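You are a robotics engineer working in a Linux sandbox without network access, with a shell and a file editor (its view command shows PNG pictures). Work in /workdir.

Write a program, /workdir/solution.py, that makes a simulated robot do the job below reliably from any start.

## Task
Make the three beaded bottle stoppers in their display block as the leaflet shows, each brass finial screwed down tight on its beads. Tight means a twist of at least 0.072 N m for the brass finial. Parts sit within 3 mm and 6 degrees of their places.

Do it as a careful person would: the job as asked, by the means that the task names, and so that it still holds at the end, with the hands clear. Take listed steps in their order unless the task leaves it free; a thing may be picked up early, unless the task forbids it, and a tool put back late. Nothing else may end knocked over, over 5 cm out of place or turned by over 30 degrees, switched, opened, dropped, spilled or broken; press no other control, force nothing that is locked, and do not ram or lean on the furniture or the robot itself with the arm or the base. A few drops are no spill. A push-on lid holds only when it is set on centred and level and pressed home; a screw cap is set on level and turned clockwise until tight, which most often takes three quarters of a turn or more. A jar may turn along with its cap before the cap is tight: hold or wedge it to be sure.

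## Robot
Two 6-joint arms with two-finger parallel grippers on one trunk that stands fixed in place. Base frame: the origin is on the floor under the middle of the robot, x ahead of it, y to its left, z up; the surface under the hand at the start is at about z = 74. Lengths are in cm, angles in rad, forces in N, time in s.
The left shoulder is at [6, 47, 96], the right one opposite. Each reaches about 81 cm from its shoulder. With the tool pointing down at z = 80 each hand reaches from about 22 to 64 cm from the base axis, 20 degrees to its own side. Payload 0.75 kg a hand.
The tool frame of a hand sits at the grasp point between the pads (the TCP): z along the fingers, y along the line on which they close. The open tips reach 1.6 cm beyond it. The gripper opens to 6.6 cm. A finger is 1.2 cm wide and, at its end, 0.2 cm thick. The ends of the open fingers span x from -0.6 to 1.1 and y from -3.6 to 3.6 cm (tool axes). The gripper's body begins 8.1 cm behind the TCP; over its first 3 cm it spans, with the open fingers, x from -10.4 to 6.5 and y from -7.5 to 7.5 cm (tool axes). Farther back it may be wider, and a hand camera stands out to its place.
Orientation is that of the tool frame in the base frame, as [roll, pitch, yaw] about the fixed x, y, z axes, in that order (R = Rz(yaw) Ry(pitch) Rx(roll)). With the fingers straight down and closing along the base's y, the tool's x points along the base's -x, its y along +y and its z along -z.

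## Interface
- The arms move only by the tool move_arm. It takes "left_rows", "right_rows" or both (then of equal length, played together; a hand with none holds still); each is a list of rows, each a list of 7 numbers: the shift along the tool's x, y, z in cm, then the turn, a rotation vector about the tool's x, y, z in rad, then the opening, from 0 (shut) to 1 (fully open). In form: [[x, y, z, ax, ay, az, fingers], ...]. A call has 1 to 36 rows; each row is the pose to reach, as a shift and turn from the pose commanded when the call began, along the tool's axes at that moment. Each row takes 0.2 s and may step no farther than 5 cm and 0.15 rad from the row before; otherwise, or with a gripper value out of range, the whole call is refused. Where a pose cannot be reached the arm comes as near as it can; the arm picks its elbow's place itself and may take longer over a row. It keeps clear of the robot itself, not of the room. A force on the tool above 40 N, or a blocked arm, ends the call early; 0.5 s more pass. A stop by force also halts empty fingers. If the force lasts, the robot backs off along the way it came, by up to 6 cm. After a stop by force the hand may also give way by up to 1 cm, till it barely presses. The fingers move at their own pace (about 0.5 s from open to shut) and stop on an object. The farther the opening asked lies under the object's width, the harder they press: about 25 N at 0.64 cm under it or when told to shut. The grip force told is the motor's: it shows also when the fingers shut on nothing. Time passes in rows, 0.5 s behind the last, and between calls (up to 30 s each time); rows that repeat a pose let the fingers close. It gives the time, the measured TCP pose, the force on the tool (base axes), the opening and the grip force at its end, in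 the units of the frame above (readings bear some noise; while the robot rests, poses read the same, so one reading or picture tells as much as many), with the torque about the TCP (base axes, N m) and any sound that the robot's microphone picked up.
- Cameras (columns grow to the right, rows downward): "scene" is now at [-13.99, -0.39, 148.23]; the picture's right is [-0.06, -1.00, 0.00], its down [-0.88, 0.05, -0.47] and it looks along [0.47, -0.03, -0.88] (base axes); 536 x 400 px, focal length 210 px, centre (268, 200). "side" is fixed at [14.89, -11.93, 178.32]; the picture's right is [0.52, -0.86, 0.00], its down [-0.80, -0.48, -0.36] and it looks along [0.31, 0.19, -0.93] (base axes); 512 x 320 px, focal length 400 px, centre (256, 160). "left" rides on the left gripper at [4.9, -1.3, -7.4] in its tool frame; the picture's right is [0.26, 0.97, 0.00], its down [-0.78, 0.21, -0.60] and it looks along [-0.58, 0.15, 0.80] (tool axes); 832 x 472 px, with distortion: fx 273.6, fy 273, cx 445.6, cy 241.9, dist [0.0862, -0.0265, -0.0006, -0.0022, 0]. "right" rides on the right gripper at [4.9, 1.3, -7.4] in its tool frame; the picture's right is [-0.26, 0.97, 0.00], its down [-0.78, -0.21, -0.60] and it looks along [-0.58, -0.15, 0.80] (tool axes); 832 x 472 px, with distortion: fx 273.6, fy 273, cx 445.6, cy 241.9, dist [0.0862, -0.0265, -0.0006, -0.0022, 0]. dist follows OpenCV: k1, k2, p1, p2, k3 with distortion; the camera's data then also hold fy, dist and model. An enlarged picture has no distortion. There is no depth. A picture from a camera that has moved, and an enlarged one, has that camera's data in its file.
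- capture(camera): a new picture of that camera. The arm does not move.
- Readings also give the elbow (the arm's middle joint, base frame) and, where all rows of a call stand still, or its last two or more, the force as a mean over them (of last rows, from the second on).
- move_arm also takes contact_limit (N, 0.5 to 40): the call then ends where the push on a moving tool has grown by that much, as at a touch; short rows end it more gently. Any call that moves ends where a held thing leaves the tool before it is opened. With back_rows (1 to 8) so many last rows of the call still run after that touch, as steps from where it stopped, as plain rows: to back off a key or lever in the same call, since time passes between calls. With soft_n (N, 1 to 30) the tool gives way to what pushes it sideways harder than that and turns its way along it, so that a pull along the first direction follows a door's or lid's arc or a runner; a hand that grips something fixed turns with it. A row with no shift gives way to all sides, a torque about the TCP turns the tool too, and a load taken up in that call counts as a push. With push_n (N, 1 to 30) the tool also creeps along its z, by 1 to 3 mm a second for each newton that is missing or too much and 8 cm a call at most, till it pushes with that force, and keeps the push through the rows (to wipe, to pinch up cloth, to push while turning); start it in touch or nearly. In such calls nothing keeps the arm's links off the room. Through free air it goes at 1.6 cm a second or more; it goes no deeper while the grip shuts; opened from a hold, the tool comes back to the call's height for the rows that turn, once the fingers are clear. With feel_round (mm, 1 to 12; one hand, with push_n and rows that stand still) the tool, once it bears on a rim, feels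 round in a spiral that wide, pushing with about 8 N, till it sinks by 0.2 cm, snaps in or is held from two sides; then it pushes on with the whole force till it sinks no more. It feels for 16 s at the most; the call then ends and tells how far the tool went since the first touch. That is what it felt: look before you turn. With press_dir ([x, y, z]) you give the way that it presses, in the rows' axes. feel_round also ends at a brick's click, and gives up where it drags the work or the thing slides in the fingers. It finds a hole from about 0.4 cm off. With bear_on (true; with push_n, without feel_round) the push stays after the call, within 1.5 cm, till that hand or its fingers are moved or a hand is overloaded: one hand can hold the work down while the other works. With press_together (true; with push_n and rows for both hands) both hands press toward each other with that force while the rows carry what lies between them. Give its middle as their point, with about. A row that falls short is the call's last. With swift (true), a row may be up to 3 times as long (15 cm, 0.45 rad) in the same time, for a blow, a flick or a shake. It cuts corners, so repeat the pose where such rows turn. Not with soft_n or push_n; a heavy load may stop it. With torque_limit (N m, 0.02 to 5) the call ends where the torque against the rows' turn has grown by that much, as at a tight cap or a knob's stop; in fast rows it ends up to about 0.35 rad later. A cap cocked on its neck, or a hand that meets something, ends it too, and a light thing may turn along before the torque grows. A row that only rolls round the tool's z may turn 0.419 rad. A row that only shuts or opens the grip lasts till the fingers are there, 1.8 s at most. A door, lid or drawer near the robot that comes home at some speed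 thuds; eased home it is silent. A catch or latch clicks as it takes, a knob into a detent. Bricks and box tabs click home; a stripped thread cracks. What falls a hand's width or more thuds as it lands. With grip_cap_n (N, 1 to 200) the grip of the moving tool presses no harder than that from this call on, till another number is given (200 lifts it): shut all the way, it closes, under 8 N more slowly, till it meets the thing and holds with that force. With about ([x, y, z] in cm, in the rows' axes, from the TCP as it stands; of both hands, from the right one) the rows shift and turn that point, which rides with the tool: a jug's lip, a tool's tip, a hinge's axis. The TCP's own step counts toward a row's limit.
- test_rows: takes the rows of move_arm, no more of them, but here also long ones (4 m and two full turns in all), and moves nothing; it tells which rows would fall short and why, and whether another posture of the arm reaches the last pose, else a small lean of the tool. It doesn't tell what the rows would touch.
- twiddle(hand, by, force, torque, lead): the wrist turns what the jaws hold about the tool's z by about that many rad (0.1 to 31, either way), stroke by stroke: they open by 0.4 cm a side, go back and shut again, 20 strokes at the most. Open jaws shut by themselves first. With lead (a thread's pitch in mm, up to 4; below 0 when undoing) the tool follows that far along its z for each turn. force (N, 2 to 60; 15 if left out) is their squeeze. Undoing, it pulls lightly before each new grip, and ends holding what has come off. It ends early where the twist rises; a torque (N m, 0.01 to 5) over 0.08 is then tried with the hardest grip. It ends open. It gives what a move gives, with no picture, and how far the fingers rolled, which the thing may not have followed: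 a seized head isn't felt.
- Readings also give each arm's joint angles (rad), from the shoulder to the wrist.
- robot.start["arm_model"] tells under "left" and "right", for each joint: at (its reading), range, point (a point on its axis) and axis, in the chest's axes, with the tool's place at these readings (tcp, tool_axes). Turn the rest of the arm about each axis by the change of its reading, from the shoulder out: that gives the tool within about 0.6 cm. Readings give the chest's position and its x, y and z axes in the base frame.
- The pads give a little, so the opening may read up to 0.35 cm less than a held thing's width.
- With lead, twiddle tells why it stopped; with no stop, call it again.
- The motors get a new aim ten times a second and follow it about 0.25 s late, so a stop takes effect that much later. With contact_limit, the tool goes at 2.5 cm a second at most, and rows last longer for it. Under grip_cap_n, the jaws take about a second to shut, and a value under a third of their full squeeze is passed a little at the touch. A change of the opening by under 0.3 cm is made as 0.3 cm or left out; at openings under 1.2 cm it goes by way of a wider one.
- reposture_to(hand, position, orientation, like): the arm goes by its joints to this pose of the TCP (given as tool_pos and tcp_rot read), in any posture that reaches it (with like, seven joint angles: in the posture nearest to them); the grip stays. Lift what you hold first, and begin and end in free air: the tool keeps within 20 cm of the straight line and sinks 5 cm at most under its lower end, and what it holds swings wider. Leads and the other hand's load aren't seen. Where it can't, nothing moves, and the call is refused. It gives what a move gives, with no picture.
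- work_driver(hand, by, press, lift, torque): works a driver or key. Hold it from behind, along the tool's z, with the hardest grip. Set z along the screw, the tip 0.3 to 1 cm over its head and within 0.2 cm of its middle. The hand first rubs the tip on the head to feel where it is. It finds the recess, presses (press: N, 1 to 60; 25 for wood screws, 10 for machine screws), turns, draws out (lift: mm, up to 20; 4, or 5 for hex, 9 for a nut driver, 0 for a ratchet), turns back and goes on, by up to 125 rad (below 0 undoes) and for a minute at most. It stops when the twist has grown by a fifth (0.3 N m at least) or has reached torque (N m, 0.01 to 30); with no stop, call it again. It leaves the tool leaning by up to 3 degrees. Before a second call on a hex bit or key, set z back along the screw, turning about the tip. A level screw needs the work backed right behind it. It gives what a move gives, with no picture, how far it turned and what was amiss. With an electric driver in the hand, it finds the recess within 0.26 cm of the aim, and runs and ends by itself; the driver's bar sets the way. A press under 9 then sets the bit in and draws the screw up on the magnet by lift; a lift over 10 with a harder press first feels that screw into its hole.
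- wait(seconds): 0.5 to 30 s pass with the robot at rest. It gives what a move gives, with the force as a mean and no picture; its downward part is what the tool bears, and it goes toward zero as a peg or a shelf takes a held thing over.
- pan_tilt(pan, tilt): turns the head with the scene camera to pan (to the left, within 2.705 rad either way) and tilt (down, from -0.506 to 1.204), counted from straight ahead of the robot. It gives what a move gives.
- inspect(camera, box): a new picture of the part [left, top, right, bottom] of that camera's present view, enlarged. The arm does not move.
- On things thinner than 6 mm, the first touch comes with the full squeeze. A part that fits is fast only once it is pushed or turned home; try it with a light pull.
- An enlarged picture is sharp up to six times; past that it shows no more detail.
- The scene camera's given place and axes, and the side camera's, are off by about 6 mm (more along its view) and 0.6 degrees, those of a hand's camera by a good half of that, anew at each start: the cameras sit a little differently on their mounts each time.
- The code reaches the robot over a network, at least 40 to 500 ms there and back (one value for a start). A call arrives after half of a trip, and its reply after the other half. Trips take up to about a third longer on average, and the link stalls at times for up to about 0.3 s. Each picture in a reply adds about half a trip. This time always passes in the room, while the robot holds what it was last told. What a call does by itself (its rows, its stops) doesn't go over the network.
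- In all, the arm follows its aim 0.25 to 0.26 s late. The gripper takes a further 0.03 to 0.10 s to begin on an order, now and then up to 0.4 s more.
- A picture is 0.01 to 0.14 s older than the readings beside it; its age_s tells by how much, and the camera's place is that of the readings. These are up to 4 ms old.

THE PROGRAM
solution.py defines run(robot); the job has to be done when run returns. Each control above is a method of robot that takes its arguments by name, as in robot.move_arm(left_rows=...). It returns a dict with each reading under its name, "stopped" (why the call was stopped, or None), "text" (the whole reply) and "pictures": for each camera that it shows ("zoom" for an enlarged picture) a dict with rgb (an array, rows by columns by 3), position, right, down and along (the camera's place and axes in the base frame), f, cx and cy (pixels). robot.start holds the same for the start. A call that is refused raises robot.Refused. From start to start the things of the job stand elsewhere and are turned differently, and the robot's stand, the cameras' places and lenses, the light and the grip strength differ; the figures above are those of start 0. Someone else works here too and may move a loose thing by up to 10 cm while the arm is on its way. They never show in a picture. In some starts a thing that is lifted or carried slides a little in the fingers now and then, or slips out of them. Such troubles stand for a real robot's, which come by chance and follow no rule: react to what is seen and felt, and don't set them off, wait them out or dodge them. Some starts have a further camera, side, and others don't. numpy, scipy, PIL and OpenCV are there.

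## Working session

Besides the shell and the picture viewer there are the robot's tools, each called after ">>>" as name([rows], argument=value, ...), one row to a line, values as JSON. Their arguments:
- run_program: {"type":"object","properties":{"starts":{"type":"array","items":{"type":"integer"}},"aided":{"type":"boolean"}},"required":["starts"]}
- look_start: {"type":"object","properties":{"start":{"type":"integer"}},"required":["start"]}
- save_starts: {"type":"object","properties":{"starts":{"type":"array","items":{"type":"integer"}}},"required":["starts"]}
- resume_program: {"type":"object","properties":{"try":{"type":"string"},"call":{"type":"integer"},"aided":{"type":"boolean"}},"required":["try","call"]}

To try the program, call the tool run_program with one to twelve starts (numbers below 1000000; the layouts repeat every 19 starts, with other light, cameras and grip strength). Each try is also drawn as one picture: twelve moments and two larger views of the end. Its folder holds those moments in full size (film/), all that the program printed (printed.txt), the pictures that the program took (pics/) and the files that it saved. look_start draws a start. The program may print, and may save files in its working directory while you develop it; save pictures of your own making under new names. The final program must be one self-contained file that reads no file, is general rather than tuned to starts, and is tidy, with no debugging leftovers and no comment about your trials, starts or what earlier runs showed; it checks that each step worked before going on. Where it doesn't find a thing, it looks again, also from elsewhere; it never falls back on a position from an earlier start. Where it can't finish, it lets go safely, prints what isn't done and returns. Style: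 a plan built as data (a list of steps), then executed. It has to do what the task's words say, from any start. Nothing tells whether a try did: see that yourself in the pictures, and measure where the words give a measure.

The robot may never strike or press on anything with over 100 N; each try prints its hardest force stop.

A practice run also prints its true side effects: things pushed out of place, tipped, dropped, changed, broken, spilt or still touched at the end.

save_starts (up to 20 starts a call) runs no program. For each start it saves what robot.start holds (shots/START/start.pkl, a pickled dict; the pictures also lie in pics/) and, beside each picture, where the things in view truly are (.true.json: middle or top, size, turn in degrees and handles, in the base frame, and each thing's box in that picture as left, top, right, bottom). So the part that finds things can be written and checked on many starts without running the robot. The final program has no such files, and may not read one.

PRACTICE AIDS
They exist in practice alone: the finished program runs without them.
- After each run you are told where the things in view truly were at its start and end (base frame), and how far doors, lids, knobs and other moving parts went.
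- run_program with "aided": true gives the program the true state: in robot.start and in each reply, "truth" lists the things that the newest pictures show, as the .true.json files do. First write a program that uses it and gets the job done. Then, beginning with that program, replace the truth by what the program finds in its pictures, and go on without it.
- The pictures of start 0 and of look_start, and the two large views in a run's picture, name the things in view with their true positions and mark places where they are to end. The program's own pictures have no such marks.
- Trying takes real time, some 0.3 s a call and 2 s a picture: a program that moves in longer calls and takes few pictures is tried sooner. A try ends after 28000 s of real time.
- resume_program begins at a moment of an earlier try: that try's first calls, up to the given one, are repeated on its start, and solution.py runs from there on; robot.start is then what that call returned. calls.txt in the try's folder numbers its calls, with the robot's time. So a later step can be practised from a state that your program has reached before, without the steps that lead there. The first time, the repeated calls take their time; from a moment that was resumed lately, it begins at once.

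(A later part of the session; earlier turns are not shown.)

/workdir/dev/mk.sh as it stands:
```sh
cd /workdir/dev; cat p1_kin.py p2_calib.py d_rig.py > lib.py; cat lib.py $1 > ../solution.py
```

>>> run_program(starts=[57,58,66,60,63,64,65,72,74], aided=true)

```text
start 57: the program ran to its end; ended at 1788 s after 1066 calls; force stops 0; side effects: none; picture: runs/038_start57/film.png
truly, at the start (base frame, cm): stopper stem middle [52.1, -18.0, 76.5], turned -90.0 degrees; teal cube bead middle [32.1, 32.4, 76.1], turned 151.0 degrees; white round bead middle [39.4, 18.5, 76.1], turned -56.0 degrees; pink barrel bead middle [55.5, 20.2, 76.1], turned 124.0 degrees; stopper stem middle [52.1, -24.2, 76.5], turned -90.0 degrees; purple cube bead middle [40.5, 1.8, 76.1], turned -173.0 degrees; yellow round bead middle [57.6, 32.7, 76.1], turned 2.0 degrees; teal barrel bead middle [46.0, 31.0, 76.1], turned 95.0 degrees; stopper stem middle [52.1, -30.4, 76.5], turned -90.0 degrees; pink cube bead middle [27.6, 13.9, 74.9], turned -50.0 degrees; blue round bead middle [38.1, 13.8, 76.1], turned 145.0 degrees; white barrel bead middle [27.6, 35.5, 74.8], turned 45.0 degrees; brass finial middle [42.0, -17.7, 76.1], turned -150.0 degrees; brass finial middle [30.5, -6.0, 76.1], turned 142.0 degrees; brass finial middle [57.3, -13.5, 76.1], turned 31.0 degrees; beige project board middle [45.5, 1.0, 75.1], turned -90.0 degrees
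truly, at the end (base frame, cm): stopper stem middle [52.1, -6.2, 81.5], turned 61.0 degrees; teal cube bead middle [52.3, 7.9, 81.7], turned 179.0 degrees; white round bead middle [52.2, 7.9, 83.5], turned 156.0 degrees; pink barrel bead middle [52.2, 7.9, 85.3], turned -114.0 degrees; stopper stem middle [52.2, 7.9, 81.5], turned 58.0 degrees; purple cube bead middle [52.2, 0.9, 81.7], turned 90.0 degrees; yellow round bead middle [52.2, 0.8, 83.5], turned -160.0 degrees; teal barrel bead middle [52.2, 0.8, 85.3], turned -31.0 degrees; stopper stem middle [52.2, 0.9, 81.5], turned -178.0 degrees; pink cube bead middle [52.1, -6.2, 81.7], turned 89.0 degrees; blue round bead middle [52.1, -6.2, 83.5], turned -129.0 degrees; white barrel bead middle [52.1, -6.2, 85.3], turned -177.0 degrees; brass finial middle [52.1, -6.2, 87.0], turned 86.0 degrees; brass finial middle [52.2, 7.9, 87.0], turned 173.0 degrees; brass finial middle [52.2, 0.9, 87.0], turned 146.0 degrees; brown tray middle [45.0, -70.5, 75.1], turned -90.0 degrees

start 58: the program ran to its end; ended at 1920 s after 957 calls; force stops 0; side effects: none; picture: runs/038_start58/film.png
truly, at the start (base frame, cm): stopper stem middle [52.1, -8.0, 76.5], turned -90.0 degrees; teal cube bead middle [55.6, 47.0, 76.1], turned 34.0 degrees; white round bead middle [43.2, 46.3, 76.1], turned -75.0 degrees; pink barrel bead middle [35.1, 13.1, 76.1], turned -33.0 degrees; stopper stem middle [52.1, -14.2, 76.5], turned -90.0 degrees; purple cube bead middle [51.5, 27.2, 76.1], turned -86.0 degrees; yellow round bead middle [59.0, 10.7, 76.1], turned -2.0 degrees; teal barrel bead middle [48.5, 46.5, 76.1], turned -120.0 degrees; stopper stem middle [52.1, -20.4, 76.5], turned -90.0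 degrees; pink cube bead middle [60.4, 30.2, 76.1], turned 26.0 degrees; blue round bead middle [28.6, 53.3, 75.1], turned 125.0 degrees; white barrel bead middle [50.4, 33.8, 76.1], turned 13.0 degrees; brass finial middle [54.1, -25.9, 76.1], turned 45.0 degrees; brass finial middle [41.4, 6.2, 76.1], turned 14.0 degrees; brass finial middle [29.6, 12.0, 76.1], turned 93.0 degrees; beige project board middle [45.5, 11.0, 75.1], turned -90.0 degrees
truly, at the end (base frame, cm): stopper stem middle [52.4, 17.9, 81.5], turned 57.0 degrees; teal cube bead middle [52.4, 17.9, 81.7], turned 89.0 degrees; white round bead middle [52.3, 17.9, 83.5], turned -64.0 degrees; pink barrel bead middle [52.4, 17.9, 85.3], turned 56.0 degrees; stopper stem middle [52.3, 3.9, 81.5], turned 0.0 degrees; purple cube bead middle [52.3, 11.0, 81.7], turned 90.0 degrees; yellow round bead middle [52.3, 10.9, 83.5], turned 179.0 degrees; teal barrel bead middle [52.4, 10.9, 85.3], turned 149.0 degrees; stopper stem middle [52.3, 10.9, 81.5], turned -176.0 degrees; pink cube bead middle [52.3, 3.8, 81.7], turned 89.0 degrees; blue round bead middle [52.3, 3.8, 83.5], turned -41.0 degrees; white barrel bead middle [52.3, 3.8, 85.3], turned 27.0 degrees; brass finial middle [52.3, 3.9, 87.0], turned -180.0 degrees; brass finial middle [52.3, 10.9, 87.0], turned -129.0 degrees; brass finial middle [52.4, 17.9, 87.0], turned -52.0 degrees; brown tray middle [45.0, -60.5, 75.1], turned -90.0 degrees

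start 66: the program ran to its end; ended at 1831 s after 1100 calls; force stops 0; side effects: none; picture: runs/038_start66/film.png
truly, at the start (base frame, cm): stopper stem middle [47.1, -23.0, 76.5], turned -90.0 degrees; teal cube bead middle [44.1, 38.1, 74.9], turned -175.0 degrees; white round bead middle [36.8, -13.3, 76.1], turned 47.0 degrees; pink barrel bead middle [54.7, 7.0, 76.1], turned 147.0 degrees; stopper stem middle [47.1, -29.2, 76.5], turned -90.0 degrees; purple cube bead middle [27.2, 12.5, 76.1], turned -105.0 degrees; yellow round bead middle [32.7, 3.4, 76.1], turned 81.0 degrees; teal barrel bead middle [27.2, 22.8, 76.1], turned -17.0 degrees; stopper stem middle [47.1, -35.4, 76.5], turned -90.0 degrees; pink cube bead middle [32.2, 11.4, 76.1], turned -145.0 degrees; blue round bead middle [26.6, 7.8, 76.1], turned 104.0 degrees; white barrel bead middle [31.1, 38.0, 74.8], turned 5.0 degrees; brass finial middle [31.4, -33.8, 76.1], turned -105.0 degrees; brass finial middle [50.8, -42.2, 76.1], turned -59.0 degrees; brass finial middle [42.3, -18.8, 76.1], turned 103.0 degrees; display block middle [47.0, -4.0, 77.3], turned -90.0 degrees
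truly, at the end (base frame, cm): stopper stem middle [47.2, -4.1, 81.5], turned -122.0 degrees; teal cube bead middle [47.2, 3.0, 81.7], turned -94.0 degrees; white round bead middle [47.1, 3.0, 83.5], turned -169.0 degrees; pink barrel bead middle [47.1, 3.0, 85.3], turned -49.0 degrees; stopper stem middle [47.1, -11.1, 81.5], turned -4.0 degrees; purple cube bead middle [47.1, -4.1, 81.7], turned -2.0 degrees; yellow round bead middle [47.2, -4.1, 83.5], turned 17.0 degrees; teal barrel bead middle [47.1, -4.1, 85.3], turned 62.0 degrees; stopper stem middle [47.1, 2.9, 81.5], turned 53.0 degrees; pink cube bead middle [47.1, -11.2, 81.7], turned -91.0 degrees; blue round bead middle [47.1, -11.1, 83.5], turned 70.0 degrees; white barrel bead middle [47.1, -11.1, 85.3], turned 71.0 degrees; brass finial middle [47.2, -4.1, 87.0], turned 67.0 degrees; brass finial middle [47.1, -11.1, 87.0], turned -67.0 degrees; brass finial middle [47.1, 2.9, 87.0], turned -122.0 degrees
put on the teal cube (left stopper): the teal cube won't go down
put on the teal cube (left stopper): the teal cube won't go down
put on the teal cube (left stopper): the teal cube won't go down

start 60: the program ran to its end; ended at 1743 s after 1032 calls; force stops 0; side effects: none; picture: runs/038_start60/film.png
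truly, at the start (base frame, cm): stopper stem middle [52.1, -18.0, 76.5], turned -90.0 degrees; teal cube bead middle [29.6, 3.2, 76.1], turned 7.0 degrees; white round bead middle [40.8, 12.2, 76.1], turned 173.0 degrees; pink barrel bead middle [59.9, 5.6, 76.1], turned -135.0 degrees; stopper stem middle [52.1, -24.2, 76.5], turned -90.0 degrees; purple cube bead middle [56.7, 26.2, 76.1], turned -86.0 degrees; yellow round bead middle [53.7, 38.1, 76.1], turned -136.0 degrees; teal barrel bead middle [38.9, 3.1, 76.1], turned 164.0 degrees; stopper stem middle [52.1, -30.4, 76.5], turned -90.0 degrees; pink cube bead middle [48.7, 40.1, 76.1], turned 111.0 degrees; blue round bead middle [43.5, 6.4, 76.1], turned -137.0 degrees; white barrel bead middle [38.3, -1.0, 76.1], turned -29.0 degrees; brass finial middle [49.4, -34.6, 76.1], turned -102.0 degrees; brass finial middle [38.3, 7.6, 76.1], turned -130.0 degrees; brass finial middle [41.9, -33.2, 76.1], turned 64.0 degrees; beige project board middle [45.5, 1.0, 75.1], turned -90.0 degrees
truly, at the end (base frame, cm): stopper stem middle [52.2, -6.2, 81.5], turned 56.0 degrees; teal cube bead middle [52.2, 7.9, 81.7], turned -45.0 degrees; white round bead middle [52.3, 7.9, 83.5], turned -35.0 degrees; pink barrel bead middle [52.2, 7.9, 85.3], turned 7.0 degrees; stopper stem middle [52.3, 7.9, 81.5], turned 109.0 degrees; purple cube bead middle [52.3, 0.8, 81.7], turned 88.0 degrees; yellow round bead middle [52.3, 0.8, 83.5], turned 6.0 degrees; teal barrel bead middle [52.3, 0.8, 85.3], turned -25.0 degrees; stopper stem middle [52.3, 0.8, 81.5], turned -177.0 degrees; pink cube bead middle [52.2, -6.3, 81.7], turned -180.0 degrees; blue round bead middle [52.2, -6.2, 83.5], turned -58.0 degrees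; white barrel bead middle [52.2, -6.2, 85.3], turned 60.0 degrees; brass finial middle [52.2, -6.2, 87.0], turned -117.0 degrees; brass finial middle [52.3, 0.8, 87.0], turned -44.0 degrees; brass finial middle [52.3, 7.9, 87.0], turned -152.0 degrees; brown tray middle [45.0, -70.5, 75.1], turned -90.0 degrees
screw down the brass finial (middle stopper): the left hand does not get to its place

start 63: the program ran to its end; ended at 2580 s after 1442 calls; force stops 0; side effects: none; picture: runs/038_start63/film.png
truly, at the start (base frame, cm): stopper stem middle [57.1, -23.0, 76.5], turned -90.0 degrees; teal cube bead middle [34.9, 35.2, 76.1], turned 120.0 degrees; white round bead middle [43.3, 24.7, 76.1], turned -171.0 degrees; pink barrel bead middle [40.8, 12.0, 76.1], turned 144.0 degrees; stopper stem middle [57.1, -29.2, 76.5], turned -90.0 degrees; purple cube bead middle [32.1, 13.0, 74.9], turned -3.0 degrees; yellow round bead middle [40.4, -14.4, 76.1], turned -33.0 degrees; teal barrel bead middle [56.9, 11.7, 76.1], turned -113.0 degrees; stopper stem middle [57.1, -35.4, 76.5], turned -90.0 degrees; pink cube bead middle [58.7, 35.5, 76.1], turned -48.0 degrees; blue round bead middle [59.3, 17.4, 76.1], turned -171.0 degrees; white barrel bead middle [36.2, 18.1, 76.1], turned 3.0 degrees; brass finial middle [43.9, 3.6, 76.1], turned 17.0 degrees; brass finial middle [42.3, -5.3, 76.1], turned -55.0 degrees; brass finial middle [53.6, -48.6, 74.8], turned 177.0 degrees; beige project board middle [50.5, -4.0, 75.1], turned -90.0 degrees
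truly, at the end (base frame, cm): stopper stem middle [57.3, -11.3, 81.5], turned 8.0 degrees; teal cube bead middle [57.7, 2.8, 81.7], turned 86.0 degrees; white round bead middle [57.7, 2.9, 83.5], turned 35.0 degrees; pink barrel bead middle [57.7, 2.8, 85.3], turned 14.0 degrees; stopper stem middle [57.6, 2.8, 81.5], turned -122.0 degrees; purple cube bead middle [57.6, -4.2, 81.7], turned 87.0 degrees; yellow round bead middle [57.6, -4.2, 83.5], turned 108.0 degrees; teal barrel bead middle [57.5, -4.2, 85.3], turned -70.0 degrees; stopper stem middle [57.5, -4.2, 81.5], turned 60.0 degrees; pink cube bead middle [57.3, -11.2, 81.7], turned -1.0 degrees; blue round bead middle [57.4, -11.3, 83.5], turned -150.0 degrees; white barrel bead middle [57.3, -11.3, 85.3], turned 60.0 degrees; brass finial middle [57.5, -4.2, 87.0], turned -25.0 degrees; brass finial middle [57.6, 2.8, 87.0], turned -148.0 degrees; brass finial middle [57.3, -11.3, 87.0], turned 48.0 degrees
put on the teal cube (left stopper): the teal cube is not where it was

start 64: the program ran to its end; ended at 1865 s after 1097 calls; force stops 0; side effects: none; picture: runs/038_start64/film.png
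truly, at the start (base frame, cm): stopper stem middle [52.1, -18.0, 76.5], turned -90.0 degrees; teal cube bead middle [49.3, 34.1, 76.1], turned -126.0 degrees; white round bead middle [35.2, 26.3, 76.1], turned -117.0 degrees; pink barrel bead middle [39.1, 37.5, 76.1], turned 121.0 degrees; stopper stem middle [52.1, -24.2, 76.5], turned -90.0 degrees; purple cube bead middle [29.6, 3.7, 76.1], turned 143.0 degrees; yellow round bead middle [35.5, -9.6, 76.1], turned -1.0 degrees; teal barrel bead middle [51.1, 44.2, 74.8], turned 50.0 degrees; stopper stem middle [52.1, -30.4, 76.5], turned -90.0 degrees; pink cube bead middle [53.7, 16.5, 76.1], turned -98.0 degrees; blue round bead middle [32.4, 18.3, 76.1], turned -41.0 degrees; white barrel bead middle [59.6, 36.9, 76.1], turned 18.0 degrees; brass finial middle [37.3, -33.6, 76.1], turned -33.0 degrees; brass finial middle [60.0, -29.8, 76.1], turned -18.0 degrees; brass finial middle [45.7, -37.0, 76.1], turned -104.0 degrees; beige project board middle [45.5, 1.0, 75.1], turned -90.0 degrees
truly, at the end (base frame, cm): stopper stem middle [52.1, -6.1, 81.5], turned -121.0 degrees; teal cube bead middle [52.1, 7.9, 81.7], turned -92.0 degrees; white round bead middle [52.2, 8.0, 83.5], turned 173.0 degrees; pink barrel bead middle [52.2, 8.0, 85.3], turned -104.0 degrees; stopper stem middle [52.1, 7.9, 81.5], turned 62.0 degrees; purple cube bead middle [52.2, 0.9, 81.7], turned -89.0 degrees; yellow round bead middle [52.1, 0.8, 83.5], turned -118.0 degrees; teal barrel bead middle [52.1, 0.9, 85.3], turned -154.0 degrees; stopper stem middle [52.1, 0.9, 81.5], turned -179.0 degrees; pink cube bead middle [52.0, -6.1, 81.7], turned -179.0 degrees; blue round bead middle [52.1, -6.2, 83.5], turned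 -173.0 degrees; white barrel bead middle [52.1, -6.2, 85.3], turned 7.0 degrees; brass finial middle [52.1, 7.9, 87.0], turned 78.0 degrees; brass finial middle [52.1, 0.9, 87.0], turned 137.0 degrees; brass finial middle [52.1, -6.1, 87.0], turned 47.0 degrees; brown tray middle [45.0, -70.5, 75.1], turned -90.0 degrees

start 65: the program ran to its end; ended at 1822 s after 1068 calls; force stops 0; side effects: none; picture: runs/038_start65/film.png
truly, at the start (base frame, cm): stopper stem middle [52.1, -18.0, 76.5], turned -90.0 degrees; teal cube bead middle [46.8, 18.9, 76.1], turned -130.0 degrees; white round bead middle [38.9, 8.2, 76.1], turned -11.0 degrees; pink barrel bead middle [30.8, 17.3, 76.1], turned -74.0 degrees; stopper stem middle [52.1, -24.2, 76.5], turned -90.0 degrees; purple cube bead middle [30.1, 32.4, 76.1], turned -54.0 degrees; yellow round bead middle [45.7, 34.9, 76.1], turned -121.0 degrees; teal barrel bead middle [27.9, 5.1, 74.8], turned -78.0 degrees; stopper stem middle [52.1, -30.4, 76.5], turned -90.0 degrees; pink cube bead middle [60.3, -7.1, 76.1], turned 39.0 degrees; blue round bead middle [37.9, 23.6, 76.1], turned -81.0 degrees; white barrel bead middle [48.1, 26.6, 76.1], turned 133.0 degrees; brass finial middle [32.7, -23.3, 76.1], turned -163.0 degrees; brass finial middle [43.4, -26.1, 76.1], turned 148.0 degrees; brass finial middle [40.3, -38.8, 76.1], turned 45.0 degrees; beige project board middle [45.5, 1.0, 75.1], turned -90.0 degrees
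truly, at the end (base frame, cm): stopper stem middle [51.7, -6.5, 81.5], turned -179.0 degrees; teal cube bead middle [52.1, 7.6, 81.7], turned -91.0 degrees; white round bead middle [52.1, 7.5, 83.5], turned -49.0 degrees; pink barrel bead middle [52.1, 7.6, 85.3], turned -21.0 degrees; stopper stem middle [52.1, 7.5, 81.5], turned -124.0 degrees; purple cube bead middle [51.9, 0.5, 81.7], turned 179.0 degrees; yellow round bead middle [51.9, 0.5, 83.5], turned 61.0 degrees; teal barrel bead middle [51.9, 0.5, 85.3], turned 52.0 degrees; stopper stem middle [51.9, 0.5, 81.5], turned 59.0 degrees; pink cube bead middle [51.7, -6.5, 81.7], turned -90.0 degrees; blue round bead middle [51.6, -6.5, 83.5], turned 122.0 degrees; white barrel bead middle [51.6, -6.5, 85.3], turned -13.0 degrees; brass finial middle [52.1, 7.5, 87.0], turned 95.0 degrees; brass finial middle [51.7, -6.5, 87.0], turned -50.0 degrees; brass finial middle [51.9, 0.5, 87.0], turned 53.0 degrees; brown tray middle [45.0, -70.5, 75.1], turned -90.0 degrees
put on the teal cube (left stopper): no grip on the teal cube holds up to a closer look

start 72: the program ran to its end; ended at 3202 s after 1894 calls; force stops 0; side effects: none; picture: runs/038_start72/film.png
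truly, at the start (base frame, cm): stopper stem middle [57.1, -23.0, 76.5], turned -90.0 degrees; teal cube bead middle [34.8, 13.2, 76.1], turned 69.0 degrees; white round bead middle [45.6, -0.7, 76.1], turned 22.0 degrees; pink barrel bead middle [37.8, 35.6, 76.1], turned -31.0 degrees; stopper stem middle [57.1, -29.2, 76.5], turned -90.0 degrees; purple cube bead middle [36.5, 26.8, 76.1], turned 0.0 degrees; yellow round bead middle [65.5, 20.9, 76.1], turned -14.0 degrees; teal barrel bead middle [54.9, 35.4, 76.1], turned -132.0 degrees; stopper stem middle [57.1, -35.4, 76.5], turned -90.0 degrees; pink cube bead middle [38.7, 18.2, 76.1], turned 11.0 degrees; blue round bead middle [49.1, 18.2, 76.1], turned -109.0 degrees; white barrel bead middle [46.4, 7.6, 76.1], turned -37.0 degrees; brass finial middle [47.0, -19.7, 76.1], turned -164.0 degrees; brass finial middle [36.7, -41.6, 76.1], turned -65.0 degrees; brass finial middle [38.5, -15.1, 76.1], turned 74.0 degrees; beige project board middle [50.5, -4.0, 75.1], turned -90.0 degrees
truly, at the end (base frame, cm): stopper stem middle [57.0, -11.0, 81.5], turned -122.0 degrees; teal cube bead middle [57.4, 3.0, 81.7], turned -89.0 degrees; white round bead middle [45.6, -0.7, 76.1], turned 22.0 degrees; pink barrel bead middle [57.4, 3.0, 85.3], turned 68.0 degrees; stopper stem middle [57.4, 3.1, 81.5], turned 58.0 degrees; purple cube bead middle [57.2, -4.0, 81.7], turned -44.0 degrees; yellow round bead middle [57.4, 3.0, 83.5], turned 113.0 degrees; teal barrel bead middle [54.9, 35.4, 76.1], turned -132.0 degrees; stopper stem middle [57.2, -4.0, 81.5], turned -75.0 degrees; pink cube bead middle [57.0, -11.0, 81.7], turned 0.0 degrees; blue round bead middle [57.0, -11.0, 83.5], turned 146.0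 degrees; white barrel bead middle [57.0, -11.0, 85.3], turned -106.0 degrees; brass finial middle [47.0, -19.7, 76.1], turned -164.0 degrees; brass finial middle [57.0, -11.0, 87.0], turned 159.0 degrees; brass finial middle [57.4, 3.1, 87.0], turned 85.0 degrees
make room: the yellow round is nowhere to be seen
make room: the yellow round is nowhere to be seen
make room: the yellow round is nowhere to be seen
make room: the yellow round is nowhere to be seen
make room: the yellow round is nowhere to be seen
make room: the yellow round is nowhere to be seen
put on the yellow round (middle stopper): the yellow round is nowhere to be seen
put on the yellow round (middle stopper): the yellow round is nowhere to be seen
put on the yellow round (middle stopper): the yellow round is nowhere to be seen
put on the yellow round (middle stopper): the yellow round is nowhere to be seen
put on the yellow round (middle stopper): the yellow round is nowhere to be seen
put on the yellow round (middle stopper): the yellow round is nowhere to be seen
Not done: make room.
Not done: put on the yellow round (middle stopper).
Not done: put on the teal barrel (middle stopper).
Not done: put on the brass finial (middle stopper).
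Not done: screw down the brass finial (middle stopper).

start 74: the program ran to its end; ended at 1565 s after 839 calls; force stops 0; side effects: none; picture: runs/038_start74/film.png
truly, at the start (base frame, cm): stopper stem middle [52.1, -18.0, 76.5], turned -90.0 degrees; teal cube bead middle [29.8, 6.7, 76.1], turned -155.0 degrees; white round bead middle [60.7, 33.8, 76.1], turned 5.0 degrees; pink barrel bead middle [45.8, 36.4, 76.1], turned -26.0 degrees; stopper stem middle [52.1, -24.2, 76.5], turned -90.0 degrees; purple cube bead middle [47.9, 29.0, 76.1], turned -89.0 degrees; yellow round bead middle [35.1, 16.9, 76.1], turned -22.0 degrees; teal barrel bead middle [31.8, 12.9, 76.1], turned 126.0 degrees; stopper stem middle [52.1, -30.4, 76.5], turned -90.0 degrees; pink cube bead middle [42.2, 9.1, 76.1], turned -23.0 degrees; blue round bead middle [60.1, 17.7, 76.1], turned -140.0 degrees; white barrel bead middle [53.4, 39.0, 76.1], turned -145.0 degrees; brass finial middle [54.7, -35.6, 76.1], turned -5.0 degrees; brass finial middle [43.0, -35.6, 76.1], turned -46.0 degrees; brass finial middle [46.1, -39.9, 74.8], turned -170.0 degrees; beige project board middle [45.5, 1.0, 75.1], turned -90.0 degrees
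truly, at the end (base frame, cm): stopper stem middle [52.0, -6.2, 81.5], turned -48.0 degrees; teal cube bead middle [52.2, 7.7, 81.7], turned -1.0 degrees; white round bead middle [52.2, 7.8, 83.5], turned 94.0 degrees; pink barrel bead middle [52.2, 7.8, 85.3], turned 152.0 degrees; stopper stem middle [52.2, 7.8, 81.5], turned 60.0 degrees; purple cube bead middle [52.2, 0.8, 81.7], turned 178.0 degrees; yellow round bead middle [52.1, 0.7, 83.5], turned 60.0 degrees; teal barrel bead middle [52.1, 0.7, 85.3], turned -90.0 degrees; stopper stem middle [52.1, 0.8, 81.5], turned -167.0 degrees; pink cube bead middle [52.0, -6.1, 81.7], turned -47.0 degrees; blue round bead middle [52.0, -6.1, 83.5], turned -108.0 degrees; white barrel bead middle [52.0, -6.2, 85.3], turned -160.0 degrees; brass finial middle [54.8, -35.6, 76.1], turned -5.0 degrees; brass finial middle [52.1, 0.8, 87.0], turned -143.0 degrees; brass finial middle [52.2, 7.8, 87.0], turned -94.0 degrees; brown tray middle [45.0, -70.5, 75.1], turned -90.0 degrees
put on the brass finial (right stopper): there is no way to move the brass finial
put on the brass finial (right stopper): there is no way to move the brass finial
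put on the brass finial (right stopper): there is no way to move the brass finial
put on the brass finial (right stopper): there is no way to move the brass finial
put on the brass finial (right stopper): there is no way to move the brass finial
put on the brass finial (right stopper): there is no way to move the brass finial
Not done: put on the brass finial (right stopper).
Not done: screw down the brass finial (right stopper).
```

```bash
cd /workdir; ls; wc -l src/*.py; cat src/mk.sh; tail -5 /tmp/mon.txt; ls runs | tail -20
```

```text
dev
pics
runs
shots
solution.py
src
src_036
start0
tools
   272 src/a_base.py
   117 src/b_calib.py
   153 src/c_shapes.py
     8 src/ck.py
   145 src/d_fit.py
    66 src/dv.py
   213 src/e_room.py
    10 src/ed.py
     2 src/env.py
   153 src/f_cell.py
   215 src/g_sight.py
   170 src/h_planner.py
   511 src/i_skills.py
   111 src/j_plan.py
    36 src/mock.py
    13 src/plot.py
     8 src/sh.py
    88 src/spy.py
    13 src/t1.py
    21 src/t10.py
    23 src/t11.py
    12 src/t12.py
    15 src/t13.py
     7 src/t14.py
    27 src/t15.py
    18 src/t16.py
     7 src/t17.py
     4 src/t18.py
    11 src/t19.py
    24 src/t2.py
     9 src/t20.py
     7 src/t21.py
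    11 src/t22.py
    10 src/t23.py
    21 src/t24.py
    11 src/t25.py
     8 src/t26.py
     9 src/t27.py
    15 src/t28.py
    18 src/t29.py
    30 src/t3.py
    10 src/t30.py
    15 src/t31.py
    14 src/t32.py
    25 src/t33.py
    17 src/t34.py
    18 src/t35.py
    16 src/t36.py
     7 src/t37.py
     5 src/t4.py
    14 src/t5.py
    38 src/t6.py
    19 src/t7.py
    17 src/t8.py
    17 src/t9.py
    17 src/t_kin.py
    38 src/x1.py
     1 src/x2.py
    20 src/x3.py
    35 src/x4.py
    51 src/x5.py
     2 src/x6.py
    22 src/x7.py
  3040 total
cd /workdir/src; cat a_base.py b_calib.py c_shapes.py d_fit.py e_room.py f_cell.py $(ls g_*.py h_*.py i_*.py j_*.py 2>/dev/null) "$@" > ../solution.py
034_start42
035_start42
036_start57
036_start58
036_start59
036_start61
036_start66
036_start69
037_start57
037_start58
037_start66
038_start57
038_start58
038_start60
038_start63
038_start64
038_start65
038_start66
038_start72
038_start74tail: cannot open '/tmp/mon.txt' for reading: No such file or directory
```

```bash
cd /workdir/src; cat a_base.py b_calib.py
```

```text
"""Assemble three beaded bottle stoppers in their display block.

Lengths are in cm, angles in rad and forces in N, all in the robot's base frame.
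"""
import heapq
import itertools
from contextlib import suppress
from dataclasses import dataclass, field

import cv2
import numpy as np
from scipy.optimize import linear_sum_assignment
from scipy.spatial import ConvexHull
from scipy.spatial.transform import Rotation

HANDS = ("left", "right")
EX, EY, UP = np.eye(3)
DEG = np.pi / 180
FULL_OPEN = 6.6
TABLE_HEIGHT = 74.0


class Trouble(Exception):
    """A step did not go as planned."""


class Astray(Trouble):
    """The block, or what stands in it, is not where it was."""


# ------------------------------------------------------------------ geometry

def norm(v):
    return np.sqrt(np.square(v).sum(-1))


def unit(v):
    return np.asarray(v, float) / np.maximum(norm(v), 1e-12)[..., None]


def spin(vector):
    """Rotation matrix of a rotation vector."""
    return cv2.Rodrigues(np.asarray(vector, float))[0]


def spin_of(matrix):
    """Rotation vector of a rotation matrix."""
    return Rotation.from_matrix(matrix).as_rotvec()


def about(axis, angles):
    """Rotation matrices about the base axis with that index."""
    i, j = (axis + 1) % 3, (axis + 2) % 3
    matrix = np.zeros(np.shape(angles) + (3, 3))
    matrix[..., axis, axis] = 1
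    matrix[..., i, i] = matrix[..., j, j] = np.cos(angles)
    matrix[..., j, i] = np.sin(angles)
    matrix[..., i, j] = -np.sin(angles)
    return matrix


def angle_between(a, b):
    return np.arccos(np.clip(unit(a) @ unit(b), -1, 1))


def swing(a, b):
    """Shortest rotation that takes direction a to direction b."""
    return spin(unit(np.cross(a, b)) * angle_between(a, b))


def wrap(angle, period=2 * np.pi):
    return (angle + period / 2) % period - period / 2


def level(heading):
    return np.array([np.cos(heading), np.sin(heading), 0.0])


def heading_of(v):
    return np.arctan2(v[1], v[0])


def aim(heading, lean):
    """Tool axes with level jaws, the fingers leaning from straight down toward a heading."""
    return about(2, heading) @ about(1, np.pi - lean)


@dataclass
class Pose:
    p: np.ndarray
    R: np.ndarray = field(default_factory=lambda: np.eye(3))

    def __matmul__(self, other):
        return Pose(self.p + self.R @ other.p, self.R @ other.R)

    @property
    def axis(self):
        return self.R[..., 2]

    def inverse(self):
        return Pose(-self.R.T @ self.p, self.R.T)

    def place(self, points):
        return np.asarray(points, float) @ self.R.T + self.p

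    def local(self, points):
        return (np.asarray(points, float) - self.p) @ self.R

    def shifted(self, by):
        return Pose(self.p + by, self.R)

    def raised(self, height):
        return self.shifted(UP * height)

    def nudged(self, gap):
        """Turned on the spot and shifted, by a turn and a shift in base axes."""
        return Pose(self.p + gap[3:], spin(gap[:3]) @ self.R)

    def gap_to(self, other):
        return np.r_[spin_of(other.R @ self.R.T), other.p - self.p]

    def toward(self, other, share):
        return self.nudged(share * self.gap_to(other))


# ---------------------------------------------------------------- kinematics

class Kinematics:
    """One arm: shoulder, elbow and a roll-bend-roll wrist, and how far it lies from its readings."""

    JOINTS = [0, 1, 3, 4, 5, 6]
    # Spread of the error terms: joint zeros, sag of four joints, camera turn and shift.
    ERROR_SPREAD = np.r_[[1.5 * DEG] * 3, [3 * DEG] * 3, [0.5 * DEG] * 4, [0.4 * DEG] * 3, [0.3] * 3]

    def __init__(self, model, chest):
        points = np.array(model["point"])[self.JOINTS] + chest
        mirror = np.sign(model["axis"][0][2])
        self.signs = np.array([mirror, 1, 1, mirror, 1, mirror])
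        self.limits = np.sort(np.array(model["range"])[self.JOINTS] * self.signs[:, None])
        yaw, pitch = self.joints_of(model["at"])[:2]
        self.shoulder = points[1]
        self.upper = (points[2] - points[1]) @ about(2, yaw) @ about(1, pitch) * [1, 0, 1]
        self.fore, self.hand = norm(points[4] - points[2]), norm(np.array(model["tcp"]) + chest - points[4])
        self.reach = norm(self.upper) + self.fore
        self.errors = np.zeros(len(self.ERROR_SPREAD))

    def joints_of(self, reading):
        return np.array(reading)[self.JOINTS] * self.signs

    def links(self, q):
        """Elbow, wrist and tool pose at one set of joint angles or at many."""
        q = np.asarray(q)
        heading = about(2, q[..., 0])
        forearm = heading @ about(1, q[..., 1] + q[..., 2])
        axes = forearm @ about(2, q[..., 3]) @ about(1, q[..., 4]) @ about(2, q[..., 5])
        elbow = self.shoulder + heading @ about(1, q[..., 1]) @ self.upper
        wrist = elbow + self.fore * forearm[..., 2]
        return elbow, wrist, Pose(wrist + self.hand * axes[..., 2], axes)

    def tool(self, q):
        return self.links(q)[2]

    def spare(self, pose):
        """How much farther the wrist could stretch than this pose needs."""
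        return self.reach - norm(pose.p - self.hand * pose.axis - self.shoulder)

    def solutions(self, pose, margin=0.12):
        """The elbow-up joint angles that reach a pose, with the wrist bent either way."""
        wrist = pose.p - self.hand * pose.axis - self.shoulder
        span, upper = norm(wrist), norm(self.upper)
        if not 10 < span < self.reach:
            return []
        slope = np.arctan2(norm(wrist[:2]), wrist[2])
        rise = np.arccos((upper ** 2 + span ** 2 - self.fore ** 2) / (2 * upper * span))
        drop = np.arccos((self.fore ** 2 + span ** 2 - upper ** 2) / (2 * self.fore * span))
        yaw, pitch = heading_of(wrist), slope - rise - np.arctan2(self.upper[0], self.upper[2])
        rest = (about(2, yaw) @ about(1, slope + drop)).T @ pose.R
        roll, twist = np.arctan2(rest[1, 2], rest[0, 2]), np.arctan2(rest[2, 1], -rest[2, 0])
        bend = np.arccos(np.clip(rest[2, 2], -1, 1))
        wrists = [(roll, bend, twist), (wrap(roll + np.pi), -bend, wrap(twist + np.pi))]
        found = [np.array([yaw, pitch, slope + drop - pitch, *angles]) for angles in wrists]
        lower, upper = self.limits.T + self.errors[:6] + margin * np.outer([1, -1], [1, 0.25, 1, 1, 1, 1])
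        return [q for q in found if np.all((lower < q) & (q < upper))]

    def solve(self, pose, near, margin=0.12):
        """The solution nearest to the given angles, or None out of reach."""
        return min(self.solutions(pose, margin), key=lambda q: norm(q - near), default=None)

    def loads(self, q):
        """Gravity's torque on shoulder, elbow, forearm roll and wrist bend, in units of a usual load."""
        elbow, wrist, tool = self.links(q)
        upper, fore, hand = elbow - self.shoulder, wrist - elbow, 8 * tool.axis
        across = about(2, q[0])[:, 1]
        bend_axis = spin(unit(fore) * q[3]) @ across
        levers = np.array([2.5 * upper + 1.5 * fore + hand, 1.5 * fore + hand, hand, hand])
        axes = np.array([across, across, unit(fore), bend_axis])
        return (axes[:, 1] * levers[:, 0] - axes[:, 0] * levers[:, 1]) / [70, 40, 8, 8]

    def bend(self, q, errors=None):
        """How far the true joint angles lie from these readings."""
        errors = self.errors if errors is None else errors
        return errors[:6] + np.r_[0, errors[6:10] * self.loads(q), 0]

    def reading_for(self, q):
        return q - self.bend(q - self.errors[:6])

    def true_camera(self, q, told, errors=None):
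        errors = self.errors if errors is None else errors
        mount = Pose(errors[13:16], spin(errors[10:13])) @ self.tool(q).inverse() @ told
        return self.tool(q + self.bend(q, errors)) @ mount

    def lead(self, q, motion):
        """How far an aim must lie from the joints, against their sag and friction, to move them that way."""
        shoulder, elbow = self.loads(q)[:2]
        sag = np.array([0, -0.5 - 14 * shoulder, -1 - 7 * elbow, 0, 0, 0])
        friction = np.array([1.5, 1 + 9.5 * abs(shoulder), 6.5 + 1.5 * abs(elbow), 3, 3, 3])
        return 1e-3 * (sag + friction * np.clip(motion / [0.001, 0.0015, 0.002, 0.003, 0.003, 0.003], -1, 1))


# ------------------------------------------------------------------- cameras

class View:
    """A picture with the camera that took it."""

    def __init__(self, picture, camera):
        self.camera, self.joints, self.fingers = camera, None, []
        self.rgb = np.ascontiguousarray(picture["rgb"], np.uint8)
        axes = np.array([picture["right"], picture["down"], picture["along"]], float).T
        self.told = self.pose = Pose(np.array(picture["position"], float), spin(spin_of(axes)))
        self.focal = np.array([picture["f"], picture.get("fy", picture["f"])], float)
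        self.centre = np.array([picture["cx"], picture["cy"]], float) - 0.5
        self.lens = np.array(picture.get("dist", np.zeros(5)), float)
        self.size = np.array(self.rgb.shape[1::-1])

    @property
    def screens(self):
        """The fingers that ride in front of the camera."""
        return [(shape, self.pose @ pose) for shape, pose in self.fingers]

    def project(self, points):
        local = self.pose.local(points)
        flat = local[..., :2] / np.maximum(local[..., 2:], 1e-3)
        if self.lens.any():
            k1, k2, p1, p2, _ = self.lens
            x, y = flat[..., 0], flat[..., 1]
            r2 = np.minimum(x * x + y * y, 3.2)
            gain = 1 + k1 * r2 + k2 * r2 * r2
            flat = np.stack([x * gain + 2 * p1 * x * y + p2 * (r2 + 2 * x * x),
                             y * gain + 2 * p2 * x * y + p1 * (r2 + 2 * y * y)], -1)
        return flat * self.focal + self.centre

    def flat(self, pixels):
        """Pixels as points on the plane one unit ahead of the camera."""
        flat = (np.asarray(pixels, float).reshape(-1, 2) - self.centre) / self.focal
        if self.lens.any():
            flat = cv2.undistortPointsIter(flat[:, None], np.eye(3), self.lens, None, None, (3, 30, 1e-9))[:, 0]
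        return flat

    def shows(self, points, margin=0):
        pixels = self.project(points)
        ahead = self.pose.local(points)[..., 2] > 1
        return ahead & np.all((pixels >= margin) & (pixels < self.size - 1 - margin), axis=-1)

    def scale_at(self, point):
        """Pixels per cm at that point."""
        return self.focal[0] / self.pose.local(point)[..., 2]


def meet(origins, rays):
    """The point nearest to all the rays."""
    across = np.eye(3) - rays[:, :, None] * rays[:, None, :]
    return np.linalg.solve(across.sum(0) + 1e-9 * np.eye(3), np.einsum("nij,nj->i", across, origins))


# --------------------------------------------------------------- calibration

def features_of(view):
    """Flat points and unit descriptors of a picture's features."""
    grey = cv2.cvtColor(view.rgb, cv2.COLOR_RGB2GRAY)
    grey = cv2.convertScaleAbs(grey, alpha=min(2.5, 220 / max(np.percentile(grey, 97), 1)))
    sift = cv2.SIFT_create(1200, contrastThreshold=0.02, enable_precise_upscale=True)
    keys, marks = sift.detectAndCompute(grey, None)
    if len(keys) < 10:
        return None
    return view.flat([key.pt for key in keys]), unit(np.sqrt(marks)).astype(np.float32)


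def feature_tracks(views):
    """Image features that turn up in three or more views: lists of (view index, flat point)."""
    features, parent = [features_of(view) for view in views], {}

    def root(node):
        while parent.setdefault(node, node) != node:
            node = parent[node]
        return node

    for i, j in itertools.combinations([k for k, found in enumerate(features) if found], 2):
        (flat_i, marks_i), (flat_j, marks_j) = features[i], features[j]
        likeness = marks_i @ marks_j.T
        rows, best = np.arange(len(flat_i)), likeness.argmax(1)
        first = likeness[rows, best]
        likeness[rows, best] = 0
        clear = 1 - first < 0.52 * (1 - likeness.max(1))
        if views[i].camera == views[j].camera:
            clear &= norm(flat_i - flat_j[best]) > 0.015
        pairs = np.c_[rows, best][clear]
        if len(pairs) < 14:
            continue
        _, fits = cv2.findEssentialMat(flat_i[pairs[:, 0]], flat_j[pairs[:, 1]], np.eye(3),
                                       cv2.RANSAC, 0.99, 0.003, 100)
        if fits is not None and fits.sum() >= 12:
            for a, b in pairs[fits.ravel() > 0]:
                parent[root((i, a))] = root((j, b))
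    groups = {}
    for node in list(parent):
        groups.setdefault(root(node), []).append(node)
    return [[(i, features[i][0][k]) for i, k in group] for group in groups.values()
            if len(group) >= 3 and len({i for i, _ in group}) == len(group)]


def calibrate(views, kinematics):
    """Bundle adjustment of the arms' error terms. Gives the features' places and the views' support."""
    points, seen = [], []
    for track in feature_tracks(views):
        origins = np.array([views[i].pose.p for i, _ in track])
        rays = unit([views[i].pose.R @ np.r_[flat, 1] for i, flat in track])
        point = meet(origins, rays)
        ranges = np.sum((point - origins) * rays, axis=1)
        if 10 < ranges.min() and ranges.max() < 150 and np.sum(unit(point - origins) * rays, axis=1).min() > 0.98:
            seen += [(i, len(points), *flat) for i, flat in track]
            points.append(point)
    if len(points) < 30:
        return np.zeros((0, 3)), np.zeros(len(views))
    points, seen = np.array(points), np.array(seen)
    cam, idx, flat = seen[:, 0].astype(int), seen[:, 1].astype(int), seen[:, 2:]
    count, terms = len(views), len(Kinematics.ERROR_SPREAD)
    first = {hand: k * terms for k, hand in enumerate(HANDS)}
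    play = [np.r_[[0.06 * DEG] * 3, [0.04] * 3] if v.joints is not None else np.r_[[0.6 * DEG] * 3, [0.8] * 3]
            for v in views]
    spread = np.concatenate([Kinematics.ERROR_SPREAD] * 2 + play)
    state = np.r_[kinematics["left"].errors, kinematics["right"].errors, np.zeros(6 * count)]
    pixel = 0.3 / views[0].focal[0]
    for tolerance in [60, 30, 15, 10, 6, 4, 3, 2, 2, 2, 2, 2]:
        chain = np.zeros((6 * count, len(state)))
        chain[:, 2 * terms:] = np.eye(6 * count)
        for i, view in enumerate(views):
            pose = view.told
            if view.joints is not None:
                arm, at = kinematics[view.camera], first[view.camera]
                errors = state[at:at + terms]
                pose = arm.true_camera(view.joints, view.told, errors)
                chain[6 * i:6 * i + 6, at:at + terms] = np.transpose(
                    [pose.gap_to(arm.true_camera(view.joints, view.told, errors + nudge)) / 1e-3
                     for nudge in 1e-3 * np.eye(terms)])
            view.pose = pose.nudged(state[2 * terms + 6 * i:][:6])
        axes = np.array([v.pose.R for v in views])[cam]
        offset = points[idx] - np.array([v.pose.p for v in views])[cam]
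        local = np.einsum("ni,nij->nj", offset, axes)
        depth = np.maximum(local[:, 2:], 2.0)
        miss = (local[:, :2] / depth - flat) / pixel
        weight = 1 / np.sqrt(1 + (norm(miss) / tolerance) ** 2)
        by_point = axes.transpose(0, 2, 1)[:, :2] - (local[:, :2] / depth)[:, :, None] * axes[:, None, :, 2]
        by_point *= (weight / depth[:, 0] / pixel)[:, None, None]
        by_camera = np.concatenate([np.cross(by_point, offset[:, None, :]), -by_point], axis=2)
        pull = miss * weight[:, None]
        point_block = np.tile(0.01 * np.eye(3), (len(points), 1, 1))
        point_pull, camera_pull = np.zeros((len(points), 3)), np.zeros((count, 6))
        camera_block, cross = np.zeros((count, 6, count, 6)), np.zeros((count, 6, len(points), 3))
        np.add.at(point_block, idx, np.einsum("nki,nkj->nij", by_point, by_point))
        np.add.at(point_pull, idx, np.einsum("nki,nk->ni", by_point, pull))
        np.add.at(camera_pull, cam, np.einsum("nki,nk->ni", by_camera, pull))
        for i in range(count):
            camera_block[i, :, i] = np.einsum("nki,nkj->ij", by_camera[cam == i], by_camera[cam == i])
        cross[cam, :, idx] = np.einsum("nki,nkj->nij", by_camera, by_point)
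        point_inverse = np.linalg.inv(point_block)
        eased = np.einsum("cipj,pjk->cipk", cross, point_inverse).reshape(6 * count, -1)
        cross = cross.reshape(6 * count, -1)
        normal = chain.T @ (camera_block.reshape(6 * count, -1) - eased @ cross.T) @ chain + np.diag(spread ** -2)
        step = -np.linalg.solve(normal, chain.T @ (camera_pull.ravel() - eased @ point_pull.ravel())
                                + state / spread ** 2)
        points -= np.einsum("pij,pj->pi", point_inverse, point_pull + (cross.T @ chain @ step).reshape(-1, 3))
        state += step
    for hand in HANDS:
        kinematics[hand].errors = state[first[hand]:first[hand] + terms].copy()
    good = norm(miss) < 3
    sure = np.bincount(idx, good, len(points)) >= 3
    DEBUG.update(state=state, cov=np.linalg.inv(normal), miss=miss, terms=terms)  #DEV
    return points[sure], np.bincount(cam, good, count)
DEBUG = {}  #DEV
```

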